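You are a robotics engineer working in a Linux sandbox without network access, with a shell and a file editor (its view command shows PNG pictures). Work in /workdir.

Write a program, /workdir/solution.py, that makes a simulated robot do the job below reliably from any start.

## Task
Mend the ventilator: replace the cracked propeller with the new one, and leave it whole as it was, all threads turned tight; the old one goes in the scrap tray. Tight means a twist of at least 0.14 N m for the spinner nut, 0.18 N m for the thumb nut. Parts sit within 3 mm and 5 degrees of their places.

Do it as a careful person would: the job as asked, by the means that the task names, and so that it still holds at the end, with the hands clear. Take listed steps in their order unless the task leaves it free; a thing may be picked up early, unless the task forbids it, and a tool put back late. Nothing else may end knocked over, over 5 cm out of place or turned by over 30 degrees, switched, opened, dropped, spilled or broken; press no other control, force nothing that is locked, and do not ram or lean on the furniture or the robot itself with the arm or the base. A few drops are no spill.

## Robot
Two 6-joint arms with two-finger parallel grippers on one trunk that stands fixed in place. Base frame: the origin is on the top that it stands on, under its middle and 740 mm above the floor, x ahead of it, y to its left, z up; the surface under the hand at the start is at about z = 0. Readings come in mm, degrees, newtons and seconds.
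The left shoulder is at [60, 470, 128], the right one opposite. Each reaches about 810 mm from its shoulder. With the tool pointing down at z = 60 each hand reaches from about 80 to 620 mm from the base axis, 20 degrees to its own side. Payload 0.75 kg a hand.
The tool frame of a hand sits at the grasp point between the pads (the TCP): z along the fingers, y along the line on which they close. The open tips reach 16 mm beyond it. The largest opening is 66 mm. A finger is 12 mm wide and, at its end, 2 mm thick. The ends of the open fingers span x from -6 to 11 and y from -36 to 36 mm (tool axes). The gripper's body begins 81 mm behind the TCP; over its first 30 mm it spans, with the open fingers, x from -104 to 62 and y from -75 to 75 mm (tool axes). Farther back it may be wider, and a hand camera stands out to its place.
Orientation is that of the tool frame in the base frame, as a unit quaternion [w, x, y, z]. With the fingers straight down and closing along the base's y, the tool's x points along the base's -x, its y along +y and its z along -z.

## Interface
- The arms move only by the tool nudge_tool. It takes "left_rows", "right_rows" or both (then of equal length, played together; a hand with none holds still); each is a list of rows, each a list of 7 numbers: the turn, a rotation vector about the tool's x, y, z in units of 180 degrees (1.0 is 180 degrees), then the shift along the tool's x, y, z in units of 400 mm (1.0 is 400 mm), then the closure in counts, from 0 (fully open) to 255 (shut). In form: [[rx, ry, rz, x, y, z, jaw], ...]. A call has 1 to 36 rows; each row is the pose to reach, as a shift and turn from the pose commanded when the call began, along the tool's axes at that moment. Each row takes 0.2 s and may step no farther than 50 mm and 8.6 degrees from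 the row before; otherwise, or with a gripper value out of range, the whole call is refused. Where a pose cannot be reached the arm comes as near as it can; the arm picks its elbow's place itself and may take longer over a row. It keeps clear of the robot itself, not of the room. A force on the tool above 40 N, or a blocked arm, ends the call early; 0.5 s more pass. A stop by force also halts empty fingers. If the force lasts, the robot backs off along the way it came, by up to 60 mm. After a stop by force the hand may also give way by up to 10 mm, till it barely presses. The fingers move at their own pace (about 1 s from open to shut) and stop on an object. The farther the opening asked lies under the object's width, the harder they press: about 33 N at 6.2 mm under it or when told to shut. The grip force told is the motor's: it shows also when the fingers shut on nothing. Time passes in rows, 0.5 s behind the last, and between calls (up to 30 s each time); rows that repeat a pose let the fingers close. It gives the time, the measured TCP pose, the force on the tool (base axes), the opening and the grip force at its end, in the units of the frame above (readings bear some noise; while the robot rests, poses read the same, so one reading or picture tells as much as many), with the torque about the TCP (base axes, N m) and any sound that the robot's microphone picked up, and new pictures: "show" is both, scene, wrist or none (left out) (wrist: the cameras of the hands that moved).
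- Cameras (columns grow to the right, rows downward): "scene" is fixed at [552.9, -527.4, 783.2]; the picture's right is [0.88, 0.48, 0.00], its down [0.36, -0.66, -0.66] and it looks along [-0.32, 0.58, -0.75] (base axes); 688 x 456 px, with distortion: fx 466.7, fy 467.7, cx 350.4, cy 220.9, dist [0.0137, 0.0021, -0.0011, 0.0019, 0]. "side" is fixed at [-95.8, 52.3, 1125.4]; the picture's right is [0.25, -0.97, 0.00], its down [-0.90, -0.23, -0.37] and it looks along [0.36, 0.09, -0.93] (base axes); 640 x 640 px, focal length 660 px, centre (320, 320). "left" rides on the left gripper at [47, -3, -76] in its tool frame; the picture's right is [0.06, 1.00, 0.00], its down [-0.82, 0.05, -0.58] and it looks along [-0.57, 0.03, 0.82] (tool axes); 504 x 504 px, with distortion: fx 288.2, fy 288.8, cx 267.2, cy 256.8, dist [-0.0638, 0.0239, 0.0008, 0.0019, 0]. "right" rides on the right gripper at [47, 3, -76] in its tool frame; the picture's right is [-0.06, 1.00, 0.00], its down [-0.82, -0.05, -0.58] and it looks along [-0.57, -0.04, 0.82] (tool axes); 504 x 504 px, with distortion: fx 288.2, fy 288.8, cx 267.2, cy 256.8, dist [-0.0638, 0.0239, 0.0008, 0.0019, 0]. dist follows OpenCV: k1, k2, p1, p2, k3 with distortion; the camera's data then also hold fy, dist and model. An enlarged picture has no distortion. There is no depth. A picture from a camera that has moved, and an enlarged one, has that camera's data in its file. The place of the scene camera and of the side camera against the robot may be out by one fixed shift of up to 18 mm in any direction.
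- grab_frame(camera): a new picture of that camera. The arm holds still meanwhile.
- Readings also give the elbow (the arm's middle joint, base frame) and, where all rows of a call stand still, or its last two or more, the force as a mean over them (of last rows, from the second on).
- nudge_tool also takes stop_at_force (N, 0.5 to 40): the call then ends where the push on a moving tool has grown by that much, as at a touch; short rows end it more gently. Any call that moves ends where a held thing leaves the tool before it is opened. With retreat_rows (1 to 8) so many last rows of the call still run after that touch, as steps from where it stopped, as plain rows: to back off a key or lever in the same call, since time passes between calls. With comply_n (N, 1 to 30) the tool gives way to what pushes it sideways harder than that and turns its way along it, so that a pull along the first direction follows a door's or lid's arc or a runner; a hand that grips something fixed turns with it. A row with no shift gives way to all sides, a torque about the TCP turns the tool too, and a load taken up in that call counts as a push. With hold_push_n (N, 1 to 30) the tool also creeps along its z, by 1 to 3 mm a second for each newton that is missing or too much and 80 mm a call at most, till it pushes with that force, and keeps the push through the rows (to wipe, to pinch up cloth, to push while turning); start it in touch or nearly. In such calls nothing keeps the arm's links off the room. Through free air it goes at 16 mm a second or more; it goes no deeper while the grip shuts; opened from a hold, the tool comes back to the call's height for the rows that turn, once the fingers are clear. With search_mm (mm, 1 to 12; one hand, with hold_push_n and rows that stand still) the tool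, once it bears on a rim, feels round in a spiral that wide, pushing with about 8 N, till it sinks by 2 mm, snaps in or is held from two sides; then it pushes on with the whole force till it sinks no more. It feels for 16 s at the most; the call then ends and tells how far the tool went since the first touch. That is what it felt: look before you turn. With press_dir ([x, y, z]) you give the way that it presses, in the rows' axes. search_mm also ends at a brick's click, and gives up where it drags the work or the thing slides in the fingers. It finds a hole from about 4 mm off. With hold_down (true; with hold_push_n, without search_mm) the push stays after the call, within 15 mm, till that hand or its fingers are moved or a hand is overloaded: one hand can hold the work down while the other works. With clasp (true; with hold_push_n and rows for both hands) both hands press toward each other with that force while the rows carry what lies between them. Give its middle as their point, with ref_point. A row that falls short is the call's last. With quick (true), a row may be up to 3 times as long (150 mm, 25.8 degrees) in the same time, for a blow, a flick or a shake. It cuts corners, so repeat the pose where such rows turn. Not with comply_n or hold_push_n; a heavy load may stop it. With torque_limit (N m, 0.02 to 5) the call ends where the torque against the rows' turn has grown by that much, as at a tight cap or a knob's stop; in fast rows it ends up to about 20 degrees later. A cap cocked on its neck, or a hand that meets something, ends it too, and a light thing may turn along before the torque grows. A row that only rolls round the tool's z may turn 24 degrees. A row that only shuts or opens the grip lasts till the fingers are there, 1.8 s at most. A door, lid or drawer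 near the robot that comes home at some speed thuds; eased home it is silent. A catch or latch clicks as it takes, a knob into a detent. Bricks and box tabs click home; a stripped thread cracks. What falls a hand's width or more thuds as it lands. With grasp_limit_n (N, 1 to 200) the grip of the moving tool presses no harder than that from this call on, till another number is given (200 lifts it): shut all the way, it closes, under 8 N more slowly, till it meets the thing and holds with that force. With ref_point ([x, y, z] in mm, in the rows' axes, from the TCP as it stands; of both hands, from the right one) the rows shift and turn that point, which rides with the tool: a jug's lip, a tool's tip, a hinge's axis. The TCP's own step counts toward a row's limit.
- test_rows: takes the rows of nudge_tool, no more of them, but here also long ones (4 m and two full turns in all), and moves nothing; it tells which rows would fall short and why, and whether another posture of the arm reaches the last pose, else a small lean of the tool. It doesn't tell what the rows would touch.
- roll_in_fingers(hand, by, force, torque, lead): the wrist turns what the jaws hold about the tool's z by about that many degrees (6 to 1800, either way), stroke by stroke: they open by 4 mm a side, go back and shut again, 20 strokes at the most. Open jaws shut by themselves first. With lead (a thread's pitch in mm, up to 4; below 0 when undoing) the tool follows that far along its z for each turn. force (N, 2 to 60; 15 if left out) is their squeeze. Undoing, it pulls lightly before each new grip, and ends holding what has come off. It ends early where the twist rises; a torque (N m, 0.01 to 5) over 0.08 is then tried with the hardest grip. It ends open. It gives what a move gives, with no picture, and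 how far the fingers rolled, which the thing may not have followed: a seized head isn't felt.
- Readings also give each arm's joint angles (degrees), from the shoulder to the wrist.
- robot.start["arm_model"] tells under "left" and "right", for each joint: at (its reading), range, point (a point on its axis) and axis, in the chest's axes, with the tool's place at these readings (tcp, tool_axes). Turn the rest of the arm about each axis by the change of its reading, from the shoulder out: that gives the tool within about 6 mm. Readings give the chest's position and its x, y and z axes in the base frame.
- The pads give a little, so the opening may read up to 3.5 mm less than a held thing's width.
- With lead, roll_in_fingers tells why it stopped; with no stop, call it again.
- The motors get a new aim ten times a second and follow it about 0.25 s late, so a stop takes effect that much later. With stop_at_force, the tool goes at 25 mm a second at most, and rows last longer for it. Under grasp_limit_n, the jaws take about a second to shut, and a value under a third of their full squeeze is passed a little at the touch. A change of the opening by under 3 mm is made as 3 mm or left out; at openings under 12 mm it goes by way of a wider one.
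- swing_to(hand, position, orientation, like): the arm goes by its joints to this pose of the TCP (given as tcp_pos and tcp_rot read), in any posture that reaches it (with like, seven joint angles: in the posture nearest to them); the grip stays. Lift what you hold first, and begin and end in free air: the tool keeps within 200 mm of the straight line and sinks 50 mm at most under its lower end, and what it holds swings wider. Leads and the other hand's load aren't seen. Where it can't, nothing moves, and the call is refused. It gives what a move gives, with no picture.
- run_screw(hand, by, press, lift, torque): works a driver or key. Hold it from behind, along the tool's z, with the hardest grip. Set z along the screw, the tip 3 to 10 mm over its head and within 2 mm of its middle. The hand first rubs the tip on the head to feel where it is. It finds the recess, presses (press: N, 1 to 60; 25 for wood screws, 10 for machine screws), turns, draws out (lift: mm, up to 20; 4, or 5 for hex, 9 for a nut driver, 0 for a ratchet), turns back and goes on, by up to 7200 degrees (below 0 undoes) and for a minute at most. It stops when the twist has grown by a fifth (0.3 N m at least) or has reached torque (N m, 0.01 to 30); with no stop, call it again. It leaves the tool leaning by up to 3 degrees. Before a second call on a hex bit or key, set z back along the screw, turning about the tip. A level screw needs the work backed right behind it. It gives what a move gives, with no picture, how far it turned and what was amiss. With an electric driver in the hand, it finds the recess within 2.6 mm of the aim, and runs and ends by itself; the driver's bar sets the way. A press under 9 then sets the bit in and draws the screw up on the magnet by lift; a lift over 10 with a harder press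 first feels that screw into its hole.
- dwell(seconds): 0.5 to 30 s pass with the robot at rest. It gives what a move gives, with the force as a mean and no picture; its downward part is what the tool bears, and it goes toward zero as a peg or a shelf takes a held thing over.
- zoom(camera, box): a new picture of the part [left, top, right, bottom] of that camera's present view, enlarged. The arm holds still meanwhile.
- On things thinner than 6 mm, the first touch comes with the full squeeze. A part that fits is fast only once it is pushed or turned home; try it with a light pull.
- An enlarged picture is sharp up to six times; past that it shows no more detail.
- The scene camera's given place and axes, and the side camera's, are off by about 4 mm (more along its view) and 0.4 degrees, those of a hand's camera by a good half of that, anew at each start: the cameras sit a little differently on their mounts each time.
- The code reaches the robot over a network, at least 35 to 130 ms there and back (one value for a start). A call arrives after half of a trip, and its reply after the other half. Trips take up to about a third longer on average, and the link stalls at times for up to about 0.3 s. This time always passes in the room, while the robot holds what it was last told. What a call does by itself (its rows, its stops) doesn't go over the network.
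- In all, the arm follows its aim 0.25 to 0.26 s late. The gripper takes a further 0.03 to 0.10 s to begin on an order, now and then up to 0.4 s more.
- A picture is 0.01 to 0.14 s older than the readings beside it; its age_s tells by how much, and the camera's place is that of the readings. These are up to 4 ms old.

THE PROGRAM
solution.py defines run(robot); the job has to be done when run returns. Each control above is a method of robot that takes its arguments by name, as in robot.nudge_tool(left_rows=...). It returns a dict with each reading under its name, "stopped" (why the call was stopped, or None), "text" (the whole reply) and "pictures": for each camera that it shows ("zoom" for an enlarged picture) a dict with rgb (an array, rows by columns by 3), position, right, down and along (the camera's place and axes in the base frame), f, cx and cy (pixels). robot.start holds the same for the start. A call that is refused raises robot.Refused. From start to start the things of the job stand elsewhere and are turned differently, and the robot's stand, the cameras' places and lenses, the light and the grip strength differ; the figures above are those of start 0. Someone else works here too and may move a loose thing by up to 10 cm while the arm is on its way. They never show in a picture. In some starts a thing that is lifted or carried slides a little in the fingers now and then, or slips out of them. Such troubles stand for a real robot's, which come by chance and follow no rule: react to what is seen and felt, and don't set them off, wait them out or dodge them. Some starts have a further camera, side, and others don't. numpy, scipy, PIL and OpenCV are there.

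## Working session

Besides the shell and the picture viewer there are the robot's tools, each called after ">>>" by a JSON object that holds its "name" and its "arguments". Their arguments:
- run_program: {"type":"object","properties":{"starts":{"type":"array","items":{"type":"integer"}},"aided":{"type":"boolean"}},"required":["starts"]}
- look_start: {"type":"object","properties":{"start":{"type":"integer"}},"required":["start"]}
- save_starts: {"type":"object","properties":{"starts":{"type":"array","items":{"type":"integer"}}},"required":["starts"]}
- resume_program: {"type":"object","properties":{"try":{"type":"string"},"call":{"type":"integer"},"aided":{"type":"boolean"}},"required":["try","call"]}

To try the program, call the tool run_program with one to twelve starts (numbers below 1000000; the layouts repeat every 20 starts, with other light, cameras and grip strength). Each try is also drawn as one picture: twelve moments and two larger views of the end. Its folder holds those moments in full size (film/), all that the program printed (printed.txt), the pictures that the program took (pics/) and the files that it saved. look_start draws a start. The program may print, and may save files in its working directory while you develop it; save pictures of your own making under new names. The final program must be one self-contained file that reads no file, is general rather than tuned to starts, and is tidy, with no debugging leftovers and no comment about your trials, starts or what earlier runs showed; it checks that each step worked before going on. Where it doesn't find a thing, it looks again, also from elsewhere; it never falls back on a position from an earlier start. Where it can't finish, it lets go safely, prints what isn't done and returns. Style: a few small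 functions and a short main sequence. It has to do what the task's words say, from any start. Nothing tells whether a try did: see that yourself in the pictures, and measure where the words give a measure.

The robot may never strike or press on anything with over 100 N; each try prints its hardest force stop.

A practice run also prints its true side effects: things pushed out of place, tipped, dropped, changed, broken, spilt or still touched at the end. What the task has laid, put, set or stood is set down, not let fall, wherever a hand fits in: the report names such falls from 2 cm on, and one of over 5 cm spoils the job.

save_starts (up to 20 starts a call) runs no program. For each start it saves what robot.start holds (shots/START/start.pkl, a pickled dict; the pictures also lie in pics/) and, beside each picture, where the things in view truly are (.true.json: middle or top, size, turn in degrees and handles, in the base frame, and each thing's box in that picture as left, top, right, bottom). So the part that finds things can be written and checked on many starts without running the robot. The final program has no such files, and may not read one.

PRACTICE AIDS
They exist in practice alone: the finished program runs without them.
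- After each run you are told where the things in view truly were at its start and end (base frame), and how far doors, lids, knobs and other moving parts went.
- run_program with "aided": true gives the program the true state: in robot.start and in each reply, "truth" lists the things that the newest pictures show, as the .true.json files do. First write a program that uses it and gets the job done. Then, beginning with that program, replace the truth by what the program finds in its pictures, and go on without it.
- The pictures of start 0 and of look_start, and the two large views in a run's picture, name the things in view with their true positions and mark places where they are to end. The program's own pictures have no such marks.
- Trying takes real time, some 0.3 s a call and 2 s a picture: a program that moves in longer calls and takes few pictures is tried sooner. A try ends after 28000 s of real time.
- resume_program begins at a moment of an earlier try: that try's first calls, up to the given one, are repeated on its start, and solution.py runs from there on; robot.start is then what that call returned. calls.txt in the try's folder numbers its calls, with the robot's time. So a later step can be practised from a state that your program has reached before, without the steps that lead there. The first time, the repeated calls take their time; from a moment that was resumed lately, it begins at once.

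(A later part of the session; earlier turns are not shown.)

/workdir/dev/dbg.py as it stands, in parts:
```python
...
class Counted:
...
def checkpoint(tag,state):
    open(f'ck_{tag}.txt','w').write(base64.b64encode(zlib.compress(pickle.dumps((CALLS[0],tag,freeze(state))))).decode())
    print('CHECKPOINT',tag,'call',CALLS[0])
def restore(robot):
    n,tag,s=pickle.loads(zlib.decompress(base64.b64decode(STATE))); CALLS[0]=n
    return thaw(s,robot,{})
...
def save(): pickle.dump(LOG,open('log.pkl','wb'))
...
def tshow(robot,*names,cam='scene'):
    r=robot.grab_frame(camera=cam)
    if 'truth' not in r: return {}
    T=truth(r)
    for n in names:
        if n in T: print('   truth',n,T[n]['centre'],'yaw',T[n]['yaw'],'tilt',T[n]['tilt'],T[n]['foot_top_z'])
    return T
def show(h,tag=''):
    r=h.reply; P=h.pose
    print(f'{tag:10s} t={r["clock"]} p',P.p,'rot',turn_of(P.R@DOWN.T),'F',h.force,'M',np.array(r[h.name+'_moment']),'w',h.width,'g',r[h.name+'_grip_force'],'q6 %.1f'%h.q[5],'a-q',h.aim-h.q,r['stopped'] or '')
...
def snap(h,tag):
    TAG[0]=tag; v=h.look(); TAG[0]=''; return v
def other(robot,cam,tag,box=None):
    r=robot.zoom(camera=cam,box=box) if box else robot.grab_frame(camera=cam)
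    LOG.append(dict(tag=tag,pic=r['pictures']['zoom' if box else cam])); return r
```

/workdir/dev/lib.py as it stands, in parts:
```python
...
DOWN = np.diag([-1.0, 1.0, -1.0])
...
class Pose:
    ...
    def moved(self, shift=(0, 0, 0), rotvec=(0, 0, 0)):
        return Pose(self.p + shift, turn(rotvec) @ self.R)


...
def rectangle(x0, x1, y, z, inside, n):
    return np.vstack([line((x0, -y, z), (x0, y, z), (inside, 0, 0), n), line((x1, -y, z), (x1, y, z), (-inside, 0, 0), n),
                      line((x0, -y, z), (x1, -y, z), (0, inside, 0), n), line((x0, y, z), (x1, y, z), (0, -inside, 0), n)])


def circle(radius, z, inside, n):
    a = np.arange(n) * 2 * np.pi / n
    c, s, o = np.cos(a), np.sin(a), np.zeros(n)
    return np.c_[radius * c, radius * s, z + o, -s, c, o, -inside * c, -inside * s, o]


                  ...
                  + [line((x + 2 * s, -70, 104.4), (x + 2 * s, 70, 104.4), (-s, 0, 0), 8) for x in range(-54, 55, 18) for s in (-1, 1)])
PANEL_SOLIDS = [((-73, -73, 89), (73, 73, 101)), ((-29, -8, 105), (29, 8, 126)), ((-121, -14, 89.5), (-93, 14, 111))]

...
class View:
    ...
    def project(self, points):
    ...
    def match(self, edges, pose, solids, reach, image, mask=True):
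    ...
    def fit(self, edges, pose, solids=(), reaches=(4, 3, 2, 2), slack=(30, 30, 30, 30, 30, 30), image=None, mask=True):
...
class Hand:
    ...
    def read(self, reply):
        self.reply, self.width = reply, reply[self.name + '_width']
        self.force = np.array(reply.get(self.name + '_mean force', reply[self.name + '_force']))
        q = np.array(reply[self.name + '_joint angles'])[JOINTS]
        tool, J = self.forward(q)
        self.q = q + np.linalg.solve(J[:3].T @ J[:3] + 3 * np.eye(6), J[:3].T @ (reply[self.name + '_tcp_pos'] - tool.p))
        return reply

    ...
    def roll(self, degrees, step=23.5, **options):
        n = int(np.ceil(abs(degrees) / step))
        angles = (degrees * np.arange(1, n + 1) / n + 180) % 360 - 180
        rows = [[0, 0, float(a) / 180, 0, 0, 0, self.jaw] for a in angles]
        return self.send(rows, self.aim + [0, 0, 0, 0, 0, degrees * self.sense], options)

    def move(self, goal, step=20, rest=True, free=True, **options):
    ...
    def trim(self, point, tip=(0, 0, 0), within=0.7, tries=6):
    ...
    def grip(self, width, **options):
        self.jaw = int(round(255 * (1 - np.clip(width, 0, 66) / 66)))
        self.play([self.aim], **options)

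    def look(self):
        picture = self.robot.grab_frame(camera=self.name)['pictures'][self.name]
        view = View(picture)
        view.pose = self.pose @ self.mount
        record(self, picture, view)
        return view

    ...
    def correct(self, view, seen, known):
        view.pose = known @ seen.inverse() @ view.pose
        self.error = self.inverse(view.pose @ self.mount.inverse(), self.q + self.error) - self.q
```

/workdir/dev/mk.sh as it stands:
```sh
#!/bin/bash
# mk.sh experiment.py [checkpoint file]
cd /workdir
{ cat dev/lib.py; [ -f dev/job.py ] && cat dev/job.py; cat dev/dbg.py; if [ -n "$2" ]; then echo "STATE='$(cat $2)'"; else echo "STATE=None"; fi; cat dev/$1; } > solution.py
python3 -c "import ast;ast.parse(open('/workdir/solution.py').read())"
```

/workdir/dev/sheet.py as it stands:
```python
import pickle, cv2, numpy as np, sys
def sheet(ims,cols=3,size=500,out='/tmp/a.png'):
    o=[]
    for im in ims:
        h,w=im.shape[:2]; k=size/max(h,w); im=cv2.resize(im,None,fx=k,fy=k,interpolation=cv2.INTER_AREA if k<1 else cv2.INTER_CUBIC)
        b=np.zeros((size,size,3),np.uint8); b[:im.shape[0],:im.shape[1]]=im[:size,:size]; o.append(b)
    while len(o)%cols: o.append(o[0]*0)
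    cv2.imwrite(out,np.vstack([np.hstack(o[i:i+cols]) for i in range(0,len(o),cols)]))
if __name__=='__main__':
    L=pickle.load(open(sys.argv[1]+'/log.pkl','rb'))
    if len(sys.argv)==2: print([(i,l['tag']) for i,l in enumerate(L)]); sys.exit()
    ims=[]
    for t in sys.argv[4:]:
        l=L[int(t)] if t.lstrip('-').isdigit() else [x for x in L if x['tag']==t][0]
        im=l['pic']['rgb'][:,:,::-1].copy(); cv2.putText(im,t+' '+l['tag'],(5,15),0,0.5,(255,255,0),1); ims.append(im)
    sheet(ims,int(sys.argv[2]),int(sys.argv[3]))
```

>>> {"name": "resume_program", "arguments": {"try": "012_start0", "call": 71, "aided": true}}

```text
start 0: the program crashed; ended at 161 s after 60 calls; force stops 0; side effects: none; picture: runs/013_start0/film.png
truly, at the start (base frame, mm): propeller middle [184.0, -102.0, 16.0], turned 41.0 degrees; louvre panel middle [307.0, 100.0, 105.0], turned -90.0 degrees; spinner nut middle [320.0, 100.0, 83.0], turned -90.0 degrees; thumb nut middle [213.0, 100.0, 100.0], turned -90.0 degrees; cracked propeller middle [321.0, 100.0, 54.0], turned -90.0 degrees; scrap tray top [420.0, -150.0, 4.0], turned -90.0 degrees; scrap tray middle [420.0, -150.0, 15.0], turned -90.0 degrees
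truly, at the end (base frame, mm): propeller middle [184.0, -102.0, 16.0], turned 41.0 degrees; louvre panel middle [52.0, 201.0, 20.0], turned -90.0 degrees; spinner nut middle [320.0, 100.0, 83.0], turned -90.0 degrees; thumb nut middle [263.0, 268.0, 10.0], turned -70.0 degrees; cracked propeller middle [321.0, 100.0, 54.0], turned -90.0 degrees; scrap tray top [420.0, -150.0, 4.0], turned -90.0 degrees; scrap tray middle [420.0, -150.0, 15.0], turned -90.0 degrees; fan leaflet middle [528.0, 476.0, 133.0], turned -94.0 degrees
4 -0.09  0.1 ] w 13.3 g 32.3 q6 55.6 a-q [-0.01 -0.8  -0.13 -0.15  0.04 -0.25] 
   truth louvre panel [307.0, 101.0, 118.0] yaw -90.0 tilt 0 [97.0, 139.0]
lift       t=125.2 p [313.92 102.37 162.27] rot [ 0.6   0.51 -0.13] F [ 1.3  0.3 -2.5] M [-0.04  0.05 -0.02] w 13.4 g 33.2 q6 55.5 a-q [ 0.07 -0.41 -0.61 -0.01  0.33 -0.  ] 
   truth louvre panel [306.0, 103.0, 147.0] yaw -90.0 tilt 0 [126.0, 167.0]
           t=129.3 p [ 55.53 200.81 166.64] rot [-0.42 -0.69 -0.31] F [-0.4 -1.5 -2. ] M [0.17 0.02 0.05] w 13.4 g 33.2 q6 91.6 a-q [-0.36 -0.07 -0.38  0.63  0.23 -0.35] 
   truth louvre panel [51.0, 203.0, 149.0] yaw -90.0 tilt 1 [126.0, 173.0]
           t=131.8 p [ 56.59 200.19  53.69] rot [ 0.07 -0.29  0.1 ] F [ 0.8  1.7 -4.3] M [-0.19  0.03  0.01] w 13.4 g 33.0 q6 91.5 a-q [-0.12 -0.4  -0.45  0.77  0.43 -0.46] 
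   truth louvre panel [51.0, 203.0, 37.0] yaw -90.0 tilt 1 [16.0, 59.0]
press      t=134.3 p [ 56.42 198.37  36.04] rot [-0.02 -0.18  0.02] F [ 0.59  0.24 18.92] M [ 0.42  0.   -0.01] w 13.3 g 32.7 q6 91.3 a-q [ 0.08  0.84  0.61  1.1  -0.63 -0.56] 
   truth louvre panel [51.0, 201.0, 20.0] yaw -90.0 tilt 0 [0.0, 40.0]
   truth louvre panel [52.0, 201.0, 20.0] yaw -90.0 tilt 0 [0.0, 40.0]
CHECKPOINT panelparked call 118
Traceback (most recent call last):
  File "solution.py", line 366, in run
    try: go(robot)
         ~~^^^^^^^
  File "solution.py", line 397, in go
    L.move(Pose(V([-20,0,140]),DOWN)); other(robot,'left','z',[170,130,370,330])
    ~~~~~~^^^^^^^^^^^^^^^^^^^^^^^^^^^
  File "solution.py", line 258, in move
    stopped = self.play(aims[first:first + 36], **options)
  File "solution.py", line 234, in play
    return self.send(rows, aims[-1], options)
           ~~~~~~~~~^^^^^^^^^^^^^^^^^^^^^^^^^
  File "solution.py", line 237, in send
    stopped = self.read(self.robot.nudge_tool(**{self.name + '_rows': rows}, **options))['stopped']
                        ~~~~~~~~~~~~~~~~~~~~~^^^^^^^^^^^^^^^^^^^^^^^^^^^^^^^^^^^^^^^^^^
  File "solution.py", line 313, in f
    return a(**k)
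Refused: row 1 steps farther than a row can; nothing moved
```

```bash
cd /workdir; cat runs/013_start0/printed.txt | cut -c1-200 | head -24; python3 dev/sheet.py runs/013_start0;  python3 dev/sheet.py runs/013_start0 3 500 -6 -5 -4 -3 -2 -1; cp /tmp/a.png /tmp/b.png; python3 dev/sheet.py runs/013_start0 4 400 overpark parked parked70 parked170 handle handleshut lift15 lift45 scene panelover panelparked
```

```text
           t=99.2 p [212.82 270.85 155.45] rot [-0.8  -0.42 -0.08] F [-0.4  0.8 -1.5] M [-0.05 -0.11  0.  ] w 25.2 g 33.5 q6 52.8 a-q [ 0.01  0.31 -0.33 -0.03  0.08  0.06] 
           t=101.8 p [259.95 267.91  35.33] rot [-0.35  0.22  0.28] F [ 0.4 -0.3 -1.6] M [0.1  0.17 0.01] w 25.2 g 33.2 q6 45.5 a-q [-0.08 -0.15 -0.12 -0.5   0.16 -0.01] 
   truth thumb nut [261.0, 267.0, 24.0] yaw -69.0 tilt 0 [14.0, 34.0]
press      t=104.2 p [261.74 269.11  19.41] rot [-0.35 -0.31  0.13] F [-3.06  3.26 20.25] M [0.13 0.18 0.08] w 25.2 g 32.6 q6 45.5 a-q [ 0.06  1.68  0.68 -0.58 -0.84  0.06] 
   truth thumb nut [263.0, 268.0, 10.0] yaw -70.0 tilt 0 [0.0, 20.0]
relax      t=105.1 p [261.95 269.23  19.62] rot [-0.28 -0.34  0.16] F [-2.   2.7 -2.6] M [-0.13 -0.07  0.02] w 25.2 g 33.2 q6 45.6 a-q [-0.07 -0.1  -0.16 -0.25  0.09 -0.12] 
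open       t=106.3 p [262.51 269.44  19.89] rot [-0.42 -0.29 -0.09] F [-1.35  1.36 -1.84] M [-0.14 -0.11  0.01] w 45.2 g 0.1 q6 45.0 a-q [ 0.14 -0.06 -0.13 -0.45  0.09  0.48] 
   truth thumb nut [263.0, 268.0, 10.0] yaw -70.0 tilt 0 [0.0, 20.0]
  locate 259 0.85 err [ 0.45  0.59 -0.7  -2.41  0.78 -0.41] jump [-0.29 -0.74 -0.05]
           t=113.5 p [280.03  98.35 175.16] rot [0.46 0.   0.13] F [-2.4  1.9 -1.2] M [-0.02 -0.03  0.03] w 45.2 g 0.0 q6 60.0 a-q [-0.01 -0.26 -0.29 -0.03  0.27 -0.15] 
  locate 186 0.81 err [ 0.54  0.76 -0.96 -2.48  1.   -0.34] jump [-0.17 -0.63 -0.03]
           t=115.5 p [321.04  97.92 148.04] rot [ 0.33  0.11 -0.01] F [ 2.8 -5.3  2.5] M [ 0.17  0.1  -0.03] w 45.2 g 0.1 q6 55.3 a-q [ 0.04 -0.65  0.24 -0.08  0.07 -0.11] 
           t=119.9 p [315.49 100.3  120.62] rot [ 0.15  0.24 -0.18] F [ 3.  -4.2  1.4] M [ 0.19  0.03 -0.02] w 30.2 g 0.0 q6 55.4 a-q [ 0.11 -0.61  0.06 -0.14  0.09  0.14] 
shut       t=121.1 p [315.36 100.28 120.61] rot [ 0.13  0.28 -0.16] F [ 1.95 -2.21  0.28] M [-0.08 -0.12 -0.04] w 13.4 g 33.1 q6 55.4 a-q [ 0.12 -0.6   0.05 -0.19  0.09  0.14] 
CHECKPOINT handle call 96
lift       t=123.0 p [314.34 100.67 133.25] rot [ 0.47  0.56 -0.03] F [ 2.2 -4.  -2.2] M [ 0.04 -0.09  0.1 ] w 13.3 g 32.3 q6 55.6 a-q [-0.01 -0.8  -0.13 -0.15  0.04 -0.25] 
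   truth louvre panel [307.0, 101.0, 118.0] yaw -90.0 tilt 0 [97.0, 139.0]
lift       t=125.2 p [313.92 102.37 162.27] rot [ 0.6   0.51 -0.13] F [ 1.3  0.3 -2.5] M [-0.04  0.05 -0.02] w 13.4 g 33.2 q6 55.5 a-q [ 0.07 -0.41 -0.61 -0.01  0.33 -0.  ] 
   truth louvre panel [306.0, 103.0, 147.0] yaw -90.0 tilt 0 [126.0, 167.0]
           t=129.3 p [ 55.53 200.81 166.64] rot [-0.42 -0.69 -0.31] F [-0.4 -1.5 -2. ] M [0.17 0.02 0.05] w 13.4 g 33.2 q6 91.6 a-q [-0.36 -0.07 -0.38  0.63  0.23 -0.35] 
   truth louvre panel [51.0, 203.0, 149.0] yaw -90.0 tilt 1 [126.0, 173.0]
           t=131.8 p [ 56.59 200.19  53.69] rot [ 0.07 -0.29  0.1 ] F [ 0.8  1.7 -4.3] M [-0.19  0.03  0.01] w 13.4 g 33.0 q6 91.5 a-q [-0.12 -0.4  -0.45  0.77  0.43 -0.46] 
   truth louvre panel [51.0, 203.0, 37.0] yaw -90.0 tilt 1 [16.0, 59.0]
press      t=134.3 p [ 56.42 198.37  36.04] rot [-0.02 -0.18  0.02] F [ 0.59  0.24 18.92] M [ 0.42  0.   -0.01] w 13.3 g 32.7 q6 91.3 a-q [ 0.08  0.84  0.61  1.1  -0.63 -0.56] 
[(0, 'overpark'), (1, 'parked'), (2, 'parked70'), (3, 'parked170'), (4, ''), (5, ''), (6, 'handle'), (7, 'handleshut'), (8, 'lift15'), (9, 'lift45'), (10, 'scene'), (11, 'panelover'), (12, 'panelparked'), (13, 'h13'), (14, 'h14'), (15, 'h15'), (16, 'h16'), (17, 'h17'), (18, 'h18')]
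```

View /tmp/a.png

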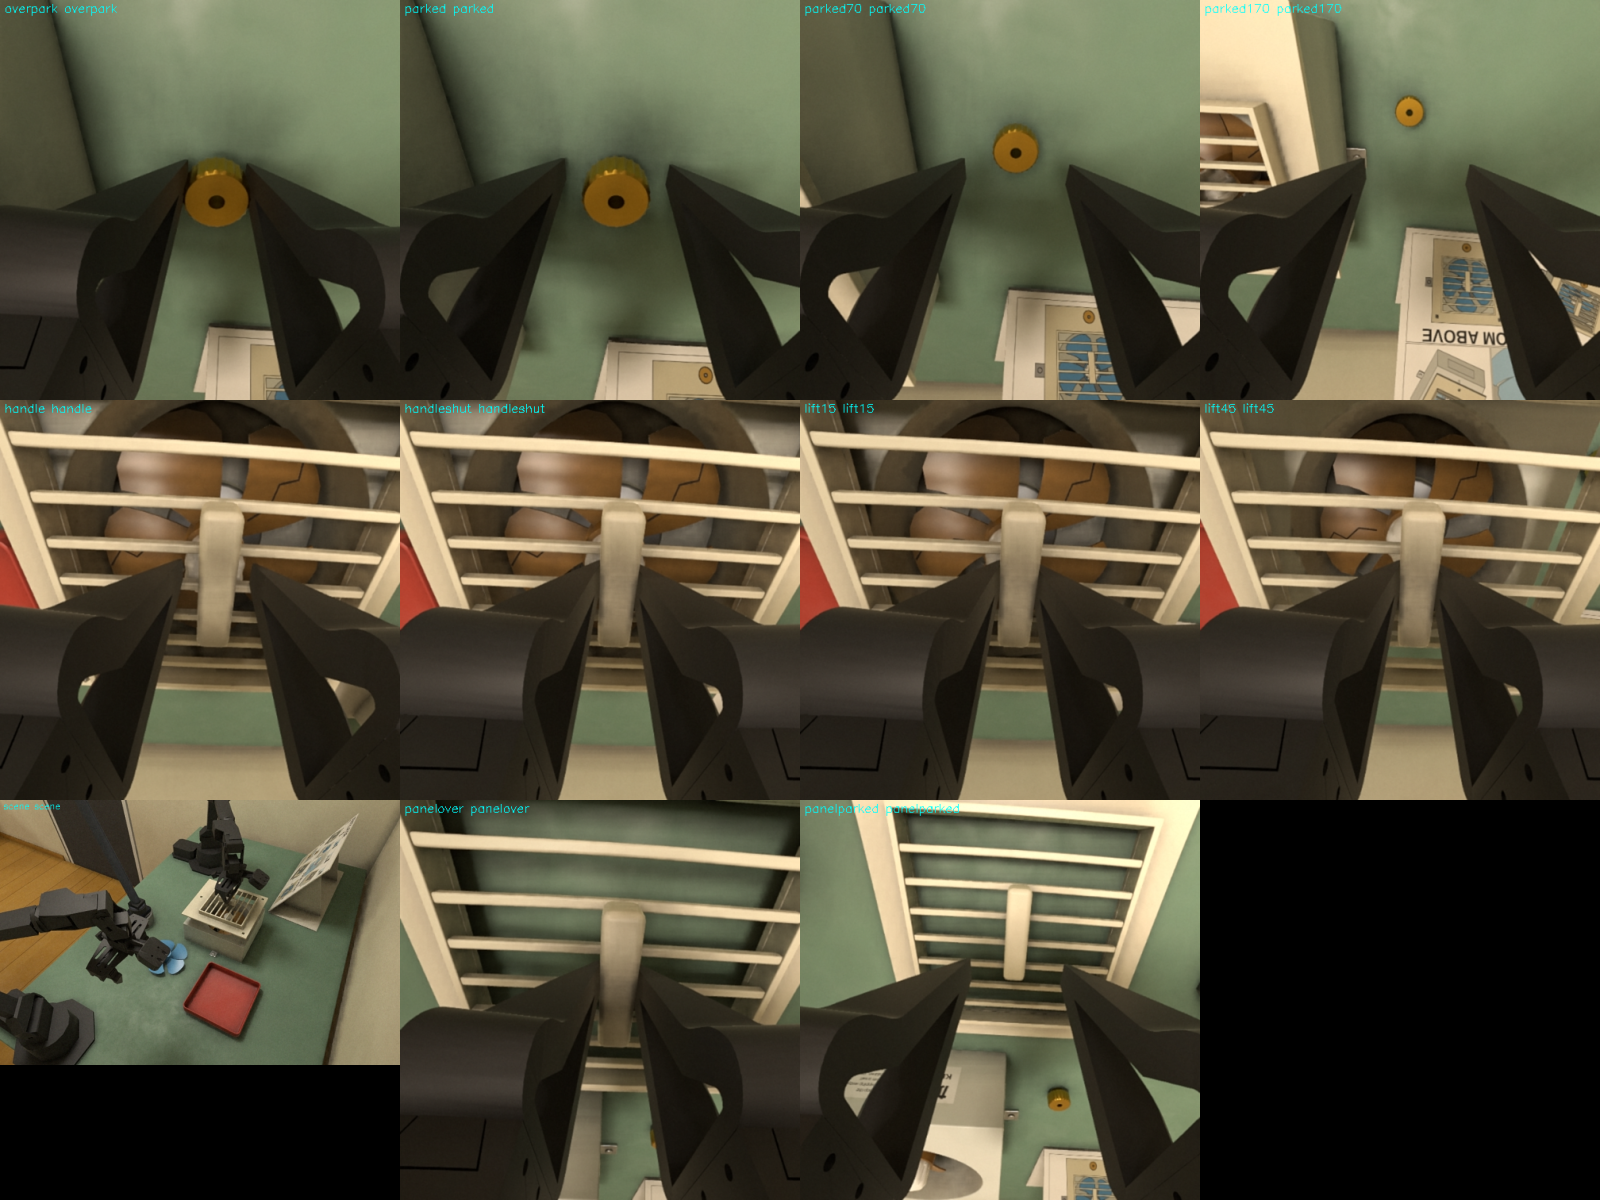

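View /tmp/b.png

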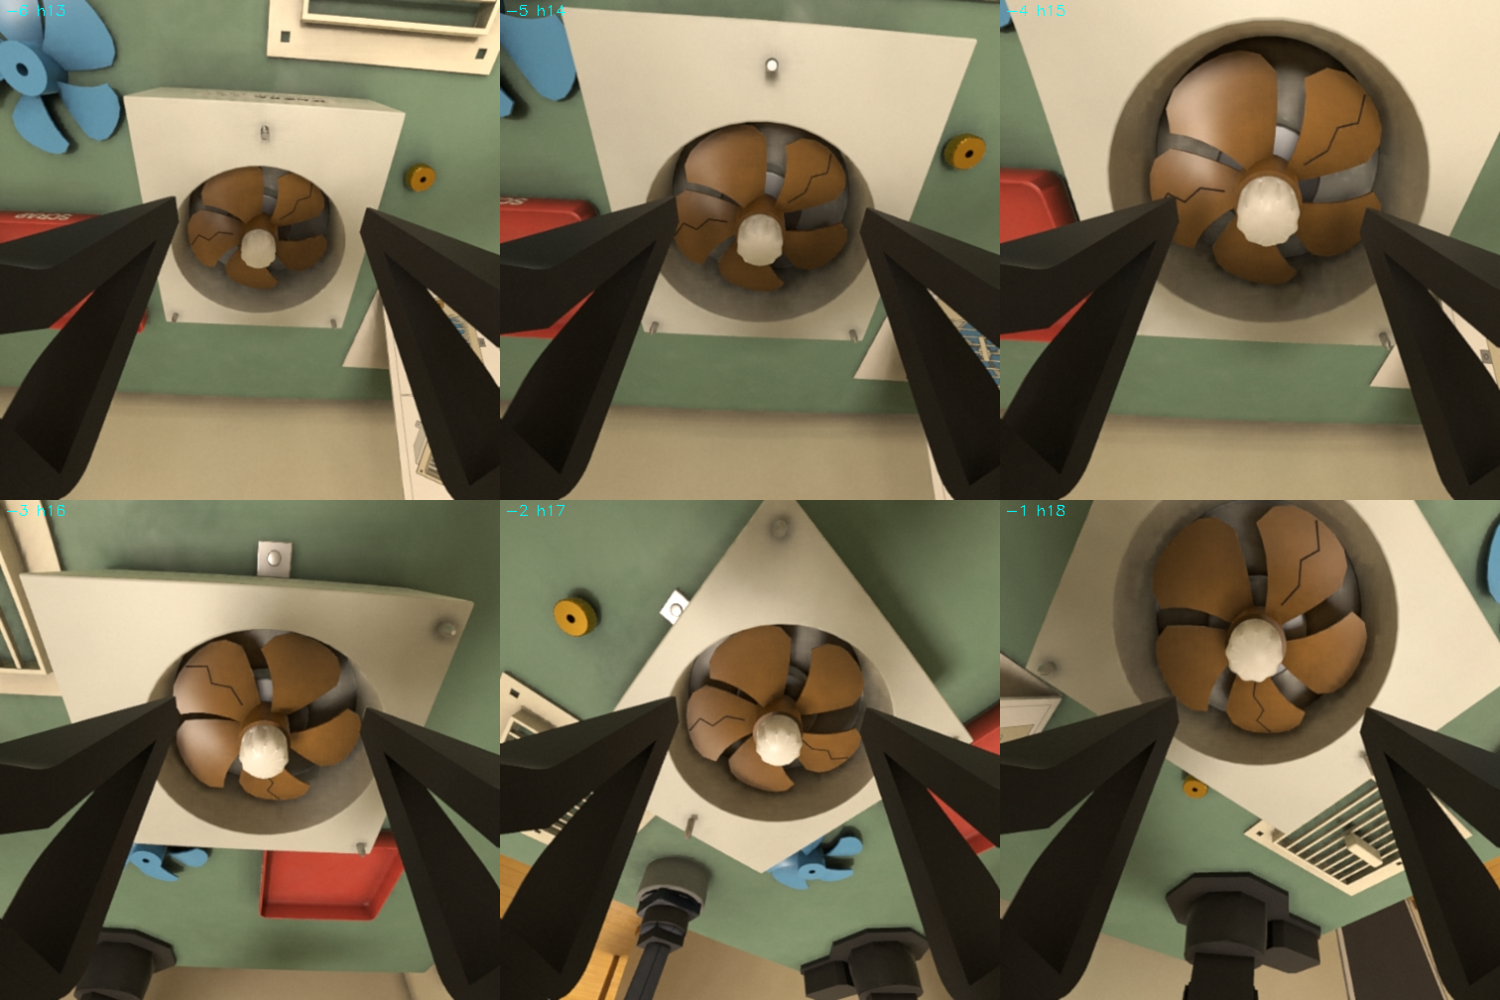

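```bash
cd /workdir; cat > dev/off.py <<'EOF'
# offline helpers
import sys,pickle,os
exec(open('/workdir/dev/lib.py').read())
if os.path.exists('/workdir/dev/job.py'): exec(open('/workdir/dev/job.py').read())
sys.path.insert(0,'/workdir/dev')
from sheet import sheet
np.set_printoptions(precision=2, suppress=True, linewidth=220)
def load(run): return pickle.load(open(f'/workdir/runs/{run}/log.pkl','rb'))
def getview(l):
    v=View(l['pic'])
    if 'cam' in l: v.pose=Pose(*l['cam'])
    v.tag=l['tag']
    if 'p' in l: v.tool=Pose(l['p'],l['R'])
    return v
def views(run,*tags):
    L=load(run); return [getview(L[t] if isinstance(t,int) else [l for l in L if l['tag']==t][0]) for t in tags]
def draw(v,items,k=2,crop=None,solids=()):
    im=cv2.resize(v.rgb[:,:,::-1].copy(),None,fx=k,fy=k,interpolation=cv2.INTER_CUBIC)
    for it in items:
        e,pose=it[:2]; col=it[2] if len(it)>2 else (255,0,255)
        e=np.atleast_2d(np.array(e,float))
        uv=v.project(pose(e[:,:3]))
        for p in (uv+0.5)*k-0.5:
            if np.abs(p).max()<1e4: cv2.circle(im,tuple((p*16).astype(int)),20,col,-1,cv2.LINE_AA,4)
    if crop is not None:
        c=((v.project(np.array(crop[0],float))+0.5)*k).astype(int); r=int(crop[1]*k)
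        im=cv2.copyMakeBorder(im,r,r,r,r,cv2.BORDER_CONSTANT); c=np.clip(c,0,np.array(v.size)*k); im=im[c[1]:c[1]+2*r,c[0]:c[0]+2*r].copy()
    cv2.putText(im,v.tag,(5,15),0,0.5,(255,255,0),1)
    return im
def bundle(vs,model,par,pose,solids=(),prior=None,image=lambda v:None,slack=(3,3,3,1,1,1),reaches=(5,3,2,2)):
    par=np.array(par,float); p0=par.copy(); X=np.zeros((len(vs),6)); prior=np.full(len(par),10.) if prior is None else np.array(prior,float)
    poses=pose if isinstance(pose,list) else [pose]*len(vs)
    for reach in reaches:
        M=[v.match(model(par),P.moved(x[:3],x[3:]),solids,reach,v.grey if image(v) is None else image(v)) for v,x,P in zip(vs,X,poses)]
        def res(z):
            e=model(z[:len(par)]); out=[]
            for v,x,P,(s,f,uv,ac) in zip(vs,z[len(par):].reshape(-1,6),poses,M):
                out.append(((v.project(P.moved(x[:3],x[3:])(e[f,:3]))-uv[f])*ac[f]).sum(1))
            return out
        def cost(z):
            k=reach/5; r=np.concatenate(res(z))/k
            return np.r_[k*np.sign(r)*np.sqrt(np.log1p(r*r)),(z[len(par):].reshape(-1,6)/slack).ravel(),(z[:len(par)]-p0)/prior]
        z=least_squares(cost,np.r_[par,X.ravel()],method='lm').x; par,X=z[:len(par)],z[len(par):].reshape(-1,6)
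    for v,x,r,m in zip(vs,X,res(z),M): print(v.tag,x,'hits',(abs(r)<.7).sum(),'of',m[0].sum(),'med',np.median(abs(r)).round(2))
    print('par',par)
    return par,[P.moved(x[:3],x[3:]) for x,P in zip(X,poses)]
EOF
cat > /tmp/t.py <<'EOF'
exec(open('/workdir/dev/off.py').read())
vs=views('013_start0',13,14,15,16,17,18); V=Pose([320,100,0])
def model(p): return np.vstack([rectangle(p[0],p[1],p[2],85,1,40),circle(p[3],85,-1,90)])
par,P=bundle(vs,model,[-127,102,102,80],V,reaches=(8,5,3,2,2))
pins=np.array([[-107,0,85],[-107,0,100],[90,90,85],[90,90,100],[90,-90,85],[90,-90,100],[0,0,95]])
sheet([draw(v,[(model(par),p),(pins,p,(0,255,0))]) for v,p in zip(vs,P)],3,600)
EOF
python3 /tmp/t.py
```

```text
h13 [-1.73 -1.03 -0.53  0.14  0.1  -0.09] hits 217 of 219 med 0.08
h14 [-0.69 -0.55 -0.55  0.1   0.04  0.02] hits 196 of 200 med 0.08
h15 [-0.42 -0.38 -0.77 -0.07  0.08 -0.06] hits 135 of 141 med 0.09
h16 [ 0.8  -0.55  0.09 -0.27 -0.15 -0.  ] hits 172 of 187 med 0.15
h17 [ 0.91 -0.1   0.06 -0.3  -0.08 -0.03] hits 182 of 188 med 0.09
h18 [-0.69 -1.16 -1.05 -0.06  0.28  0.11] hits 151 of 156 med 0.12
par [-124.32   99.73   99.36   79.79]
```

View /tmp/a.png

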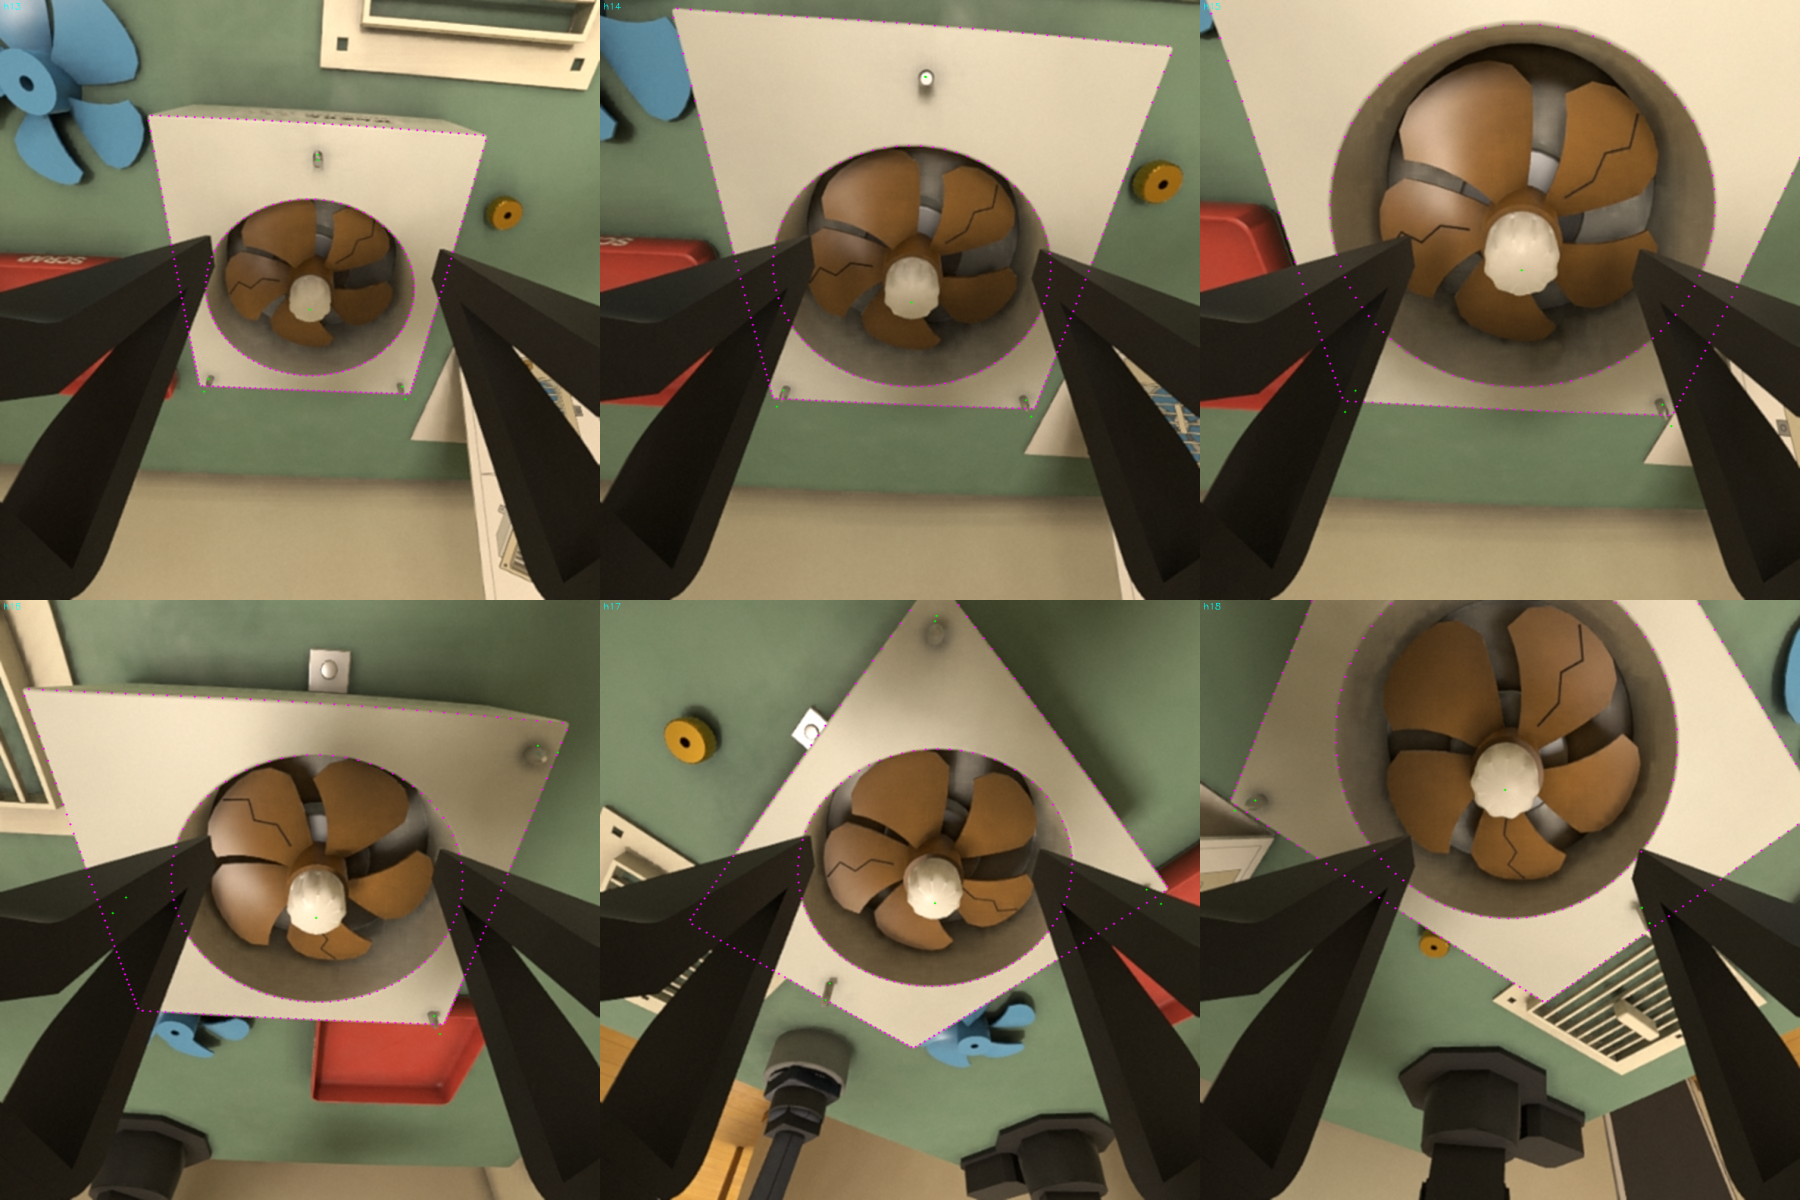

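```bash
cd /workdir; python3 - <<'EOF'
s=open('dev/lib.py').read()
s=s.replace("PANEL_SOLIDS =","HOUSING = np.vstack([rectangle(-125, 100, 100, 85, 1, 40), circle(80, 85, -1, 90)])\nPANEL_SOLIDS =")
open('dev/lib.py','w').write(s)
EOF
cat > dev/e11.py <<'EOF'
def run(robot):
    robot=Counted(robot)
    try: go(robot)
    finally: save()
def go(robot):
    S=restore(robot); L,R,V=S['L'],S['R'],S['V']
    def locate():
        view=L.look()
        s=view.fit(HOUSING,V,(),(10,6,3,2,2))
        p0=L.pose.p; L.correct(view,s,V); print('  locate',s.hits,round(s.share,2),'err',L.error,'jump',L.pose.p-p0)
    L.move(Pose(V([0,160,200]),DOWN)); other(robot,'left','leaf',[250,300,504,504]); snap(L,'leaf2')
    L.move(Pose(V([-40,0,170]),DOWN)); locate()
    L.move(Pose(V([0,0,125]),DOWN)); locate(); L.grip(46); other(robot,'left','z',[170,130,370,330])
    L.move(Pose(V([0,0,92]),DOWN),step=8); L.trim(V([0,0,0])); show(L); snap(L,'at')
    L.grip(0); show(L,'shut'); snap(L,'shut')
    checkpoint('spinner',S)
    for d in [1,1,1,1,1,-1,-1,-1,-1,-1,-1,-1,-1,-1,-1,-1,-1,-1,-2,-2,-5,-10]:
        L.roll(d); show(L,'roll %d'%d)
        if abs(L.reply['left_moment'][2])>0.45: break
    tshow(robot,'spinner nut','cracked propeller',cam='left')
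EOF
dev/mk.sh e11.py runs/013_start0/ck_panelparked.txt
```

```text
(no output)
```

>>> {"name": "resume_program", "arguments": {"try": "013_start0", "call": 118, "aided": true}}

```text
start 0: the program ran to its end; ended at 173 s after 36 calls; force stops 0; side effects: kf spinner is still touched; picture: runs/014_start0/film.png
truly, at the start (base frame, mm): propeller middle [184.0, -102.0, 16.0], turned 41.0 degrees; louvre panel middle [307.0, 100.0, 105.0], turned -90.0 degrees; spinner nut middle [320.0, 100.0, 83.0], turned -90.0 degrees; thumb nut middle [213.0, 100.0, 100.0], turned -90.0 degrees; cracked propeller middle [321.0, 100.0, 54.0], turned -90.0 degrees; scrap tray top [420.0, -150.0, 4.0], turned -90.0 degrees; scrap tray middle [420.0, -150.0, 15.0], turned -90.0 degrees
truly, at the end (base frame, mm): propeller middle [184.0, -102.0, 16.0], turned 41.0 degrees; louvre panel middle [52.0, 201.0, 20.0], turned -90.0 degrees; spinner nut middle [320.0, 100.0, 83.0], turned -60.0 degrees; thumb nut middle [263.0, 268.0, 10.0], turned -70.0 degrees; cracked propeller middle [321.0, 100.0, 54.0], turned -90.0 degrees; scrap tray top [420.0, -150.0, 4.0], turned -90.0 degrees; scrap tray middle [420.0, -150.0, 15.0], turned -90.0 degrees; fan leaflet middle [528.0, 476.0, 133.0], turned -94.0 degrees
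 M [ 0.24  0.05 -0.27] w 30.8 g 33.3 q6 52.6 a-q [-0.01 -0.32 -0.09 -0.27  0.08  1.48] 
roll -1    t=163.3 p [319.79  99.58  89.69] rot [-0.05  0.34 -1.14] F [ 0.1 -0.8 -0.3] M [ 0.23  0.03 -0.28] w 30.8 g 33.0 q6 53.8 a-q [-0.01 -0.32 -0.09 -0.27  0.08  1.28] 
roll -1    t=164.0 p [319.79  99.58  89.69] rot [-0.05  0.34 -0.44] F [ 0.2 -0.1  0.7] M [ 0.21  0.03 -0.31] w 30.8 g 33.1 q6 54.5 a-q [-0.01 -0.32 -0.09 -0.27  0.08  1.58] 
roll -1    t=164.8 p [319.79  99.58  89.69] rot [-0.05  0.34  0.76] F [-0.7 -0.7  0.1] M [ 0.18  0.06 -0.32] w 30.8 g 32.3 q6 55.7 a-q [-0.01 -0.32 -0.09 -0.27  0.08  1.38] 
roll -1    t=165.6 p [319.79  99.58  89.69] rot [-0.04  0.34  1.66] F [-0.6 -0.7 -0.2] M [ 0.16  0.05 -0.28] w 30.8 g 32.8 q6 56.6 a-q [-0.01 -0.32 -0.09 -0.27  0.08  1.48] 
roll -1    t=166.3 p [319.79  99.58  89.69] rot [-0.04  0.34  2.46] F [ 0.1 -0.3 -1.2] M [ 0.17  0.05 -0.29] w 30.8 g 32.5 q6 57.4 a-q [-0.01 -0.32 -0.09 -0.27  0.08  1.68] 
roll -1    t=167.1 p [319.79  99.58  89.69] rot [-0.04  0.34  3.76] F [ 1.  -1.1  0.4] M [ 0.17  0.07 -0.29] w 30.8 g 32.9 q6 58.7 a-q [-0.01 -0.32 -0.09 -0.27  0.08  1.38] 
roll -1    t=167.8 p [319.88  99.68  89.69] rot [-0.03  0.33  4.47] F [ 0.4 -0.2 -0.9] M [ 0.16  0.01 -0.29] w 30.8 g 32.7 q6 59.4 a-q [ 0.01 -0.31 -0.1  -0.26  0.08  1.68] 
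roll -1    t=168.6 p [319.88  99.68  89.69] rot [-0.02  0.33  5.77] F [ 0.3 -1.6  1.2] M [ 0.24  0.08 -0.24] w 30.8 g 32.7 q6 60.7 a-q [ 0.01 -0.32 -0.1  -0.26  0.08  1.38] 
roll -1    t=169.4 p [319.85  99.71  89.81] rot [-0.06  0.31  6.67] F [-0.8  0.2  0.3] M [ 0.16  0.01 -0.24] w 30.8 g 33.1 q6 61.6 a-q [ 0.01 -0.27 -0.15 -0.27  0.14  1.48] 
roll -2    t=170.1 p [319.85  99.72  89.71] rot [-0.05  0.31  8.77] F [ 0.7 -1.8  2. ] M [ 0.27  0.1  -0.2 ] w 30.8 g 32.6 q6 63.7 a-q [ 0.01 -0.28 -0.15 -0.27  0.14  1.38] 
roll -2    t=171.1 p [319.85  99.71  89.81] rot [-0.05  0.31 11.17] F [ 0.1 -0.5  0.1] M [ 0.09  0.19 -0.19] w 30.8 g 33.5 q6 66.1 a-q [ 0.01 -0.27 -0.15 -0.27  0.14  0.98] 
roll -5    t=171.8 p [319.89  99.6   89.83] rot [ 0.01  0.24 16.01] F [-2.8  2.1  0.1] M [-0.01 -0.03 -0.14] w 30.8 g 32.9 q6 71.0 a-q [-0.03 -0.29 -0.1  -0.18  0.11  1.08] 
roll -10   t=172.6 p [319.91  99.46  89.78] rot [ 0.    0.23 26.4 ] F [ 2.5 -3.7  0.4] M [ 0.18  0.24 -0.08] w 30.8 g 33.1 q6 81.4 a-q [-0.04 -0.29 -0.11 -0.18  0.16  0.68] 
   truth spinner nut [320.0, 100.0, 83.0] yaw -60.0 tilt 0 [70.0, 95.0]
   truth cracked propeller [321.0, 100.0, 54.0] yaw -90.0 tilt 0 [38.0, 70.0]
```

```bash
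cd /workdir; cat runs/014_start0/printed.txt | cut -c1-200 | head -16;  python3 dev/sheet.py runs/014_start0 3 560 leaf leaf2 z at shut
```

```text
  locate 143 0.95 err [ 0.32  0.88 -1.42 -2.31  1.48 -0.47] jump [1.06 0.35 1.54]
  locate 103 0.98 err [ 0.51  0.77 -1.31 -2.35  1.42 -0.26] jump [-1.29 -0.59  0.25]
           t=154.5 p [319.59 100.11  89.43] rot [ 0.08  0.22 -0.15] F [-2.9  4.3 -1.6] M [ 0.03 -0.05  0.02] w 46.0 g 0.0 q6 54.9 a-q [-0.06 -0.25 -0.24 -0.09  0.14  0.18] 
shut       t=155.5 p [319.49  99.58  89.7 ] rot [-0.11  0.31 -0.06] F [-2.87  3.53 -0.73] M [-0.1  -0.14  0.06] w 30.8 g 32.7 q6 54.9 a-q [-0.03 -0.24 -0.21 -0.28  0.19  0.18] 
CHECKPOINT spinner call 131
roll 1     t=156.4 p [319.49  99.62  89.62] rot [-0.02  0.27 -0.12] F [-5.   3.6 -0.3] M [-0.14 -0.05  0.23] w 30.8 g 32.8 q6 54.9 a-q [-0.07 -0.28 -0.17 -0.2   0.13 -0.82] 
roll 1     t=157.1 p [319.47  99.6   89.63] rot [ 0.    0.24 -0.15] F [-4.2  3.8  0.2] M [-0.23 -0.02  0.34] w 30.8 g 33.3 q6 54.9 a-q [-0.08 -0.28 -0.17 -0.16  0.13 -1.82] 
roll 1     t=157.9 p [319.58  99.62  89.72] rot [-0.03  0.26 -1.22] F [-1.8  0.8 -0.1] M [-0.08  0.02  0.39] w 30.8 g 33.5 q6 53.8 a-q [-0.06 -0.27 -0.16 -0.19  0.13 -1.72] 
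roll 1     t=158.7 p [319.68  99.62  89.72] rot [-0.04  0.25 -2.31] F [-1.5  0.3  0. ] M [-0.03  0.01  0.42] w 30.8 g 32.9 q6 52.7 a-q [-0.05 -0.27 -0.16 -0.19  0.14 -1.62] 
roll 1     t=159.4 p [319.78  99.61  89.69] rot [-0.04  0.25 -3.5 ] F [-1.6  1.3  0.7] M [-0.05 -0.01  0.38] w 30.8 g 33.0 q6 51.5 a-q [-0.04 -0.29 -0.13 -0.19  0.12 -1.42] 
roll -1    t=160.2 p [319.79  99.67  89.68] rot [-0.05  0.34 -3.64] F [-2.5  1.8  0.2] M [ 0.12 -0.18  0.13] w 30.8 g 32.5 q6 51.3 a-q [ 0.   -0.31 -0.1  -0.27  0.07 -0.22] 
roll -1    t=161.0 p [319.8   99.58  89.7 ] rot [-0.02  0.27 -3.6 ] F [-2.3  0.   0.3] M [ 0.09  0.11 -0.06] w 30.8 g 32.9 q6 51.4 a-q [-0.04 -0.32 -0.09 -0.18  0.08  0.68] 
roll -1    t=161.7 p [319.79  99.58  89.69] rot [-0.06  0.33 -3.54] F [-1.4 -0.1  0.6] M [ 0.17  0.   -0.28] w 30.8 g 32.7 q6 51.4 a-q [-0.01 -0.32 -0.09 -0.27  0.08  1.68] 
roll -1    t=162.5 p [319.79  99.58  89.69] rot [-0.06  0.34 -2.34] F [ 0.3 -1.4 -0.1] M [ 0.24  0.05 -0.27] w 30.8 g 33.3 q6 52.6 a-q [-0.01 -0.32 -0.09 -0.27  0.08  1.48] 
roll -1    t=163.3 p [319.79  99.58  89.69] rot [-0.05  0.34 -1.14] F [ 0.1 -0.8 -0.3] M [ 0.23  0.03 -0.28] w 30.8 g 33.0 q6 53.8 a-q [-0.01 -0.32 -0.09 -0.27  0.08  1.28] 
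roll -1    t=164.0 p [319.79  99.58  89.69] rot [-0.05  0.34 -0.44] F [ 0.2 -0.1  0.7] M [ 0.21  0.03 -0.31] w 30.8 g 33.1 q6 54.5 a-q [-0.01 -0.32 -0.09 -0.27  0.08  1.58] 
```

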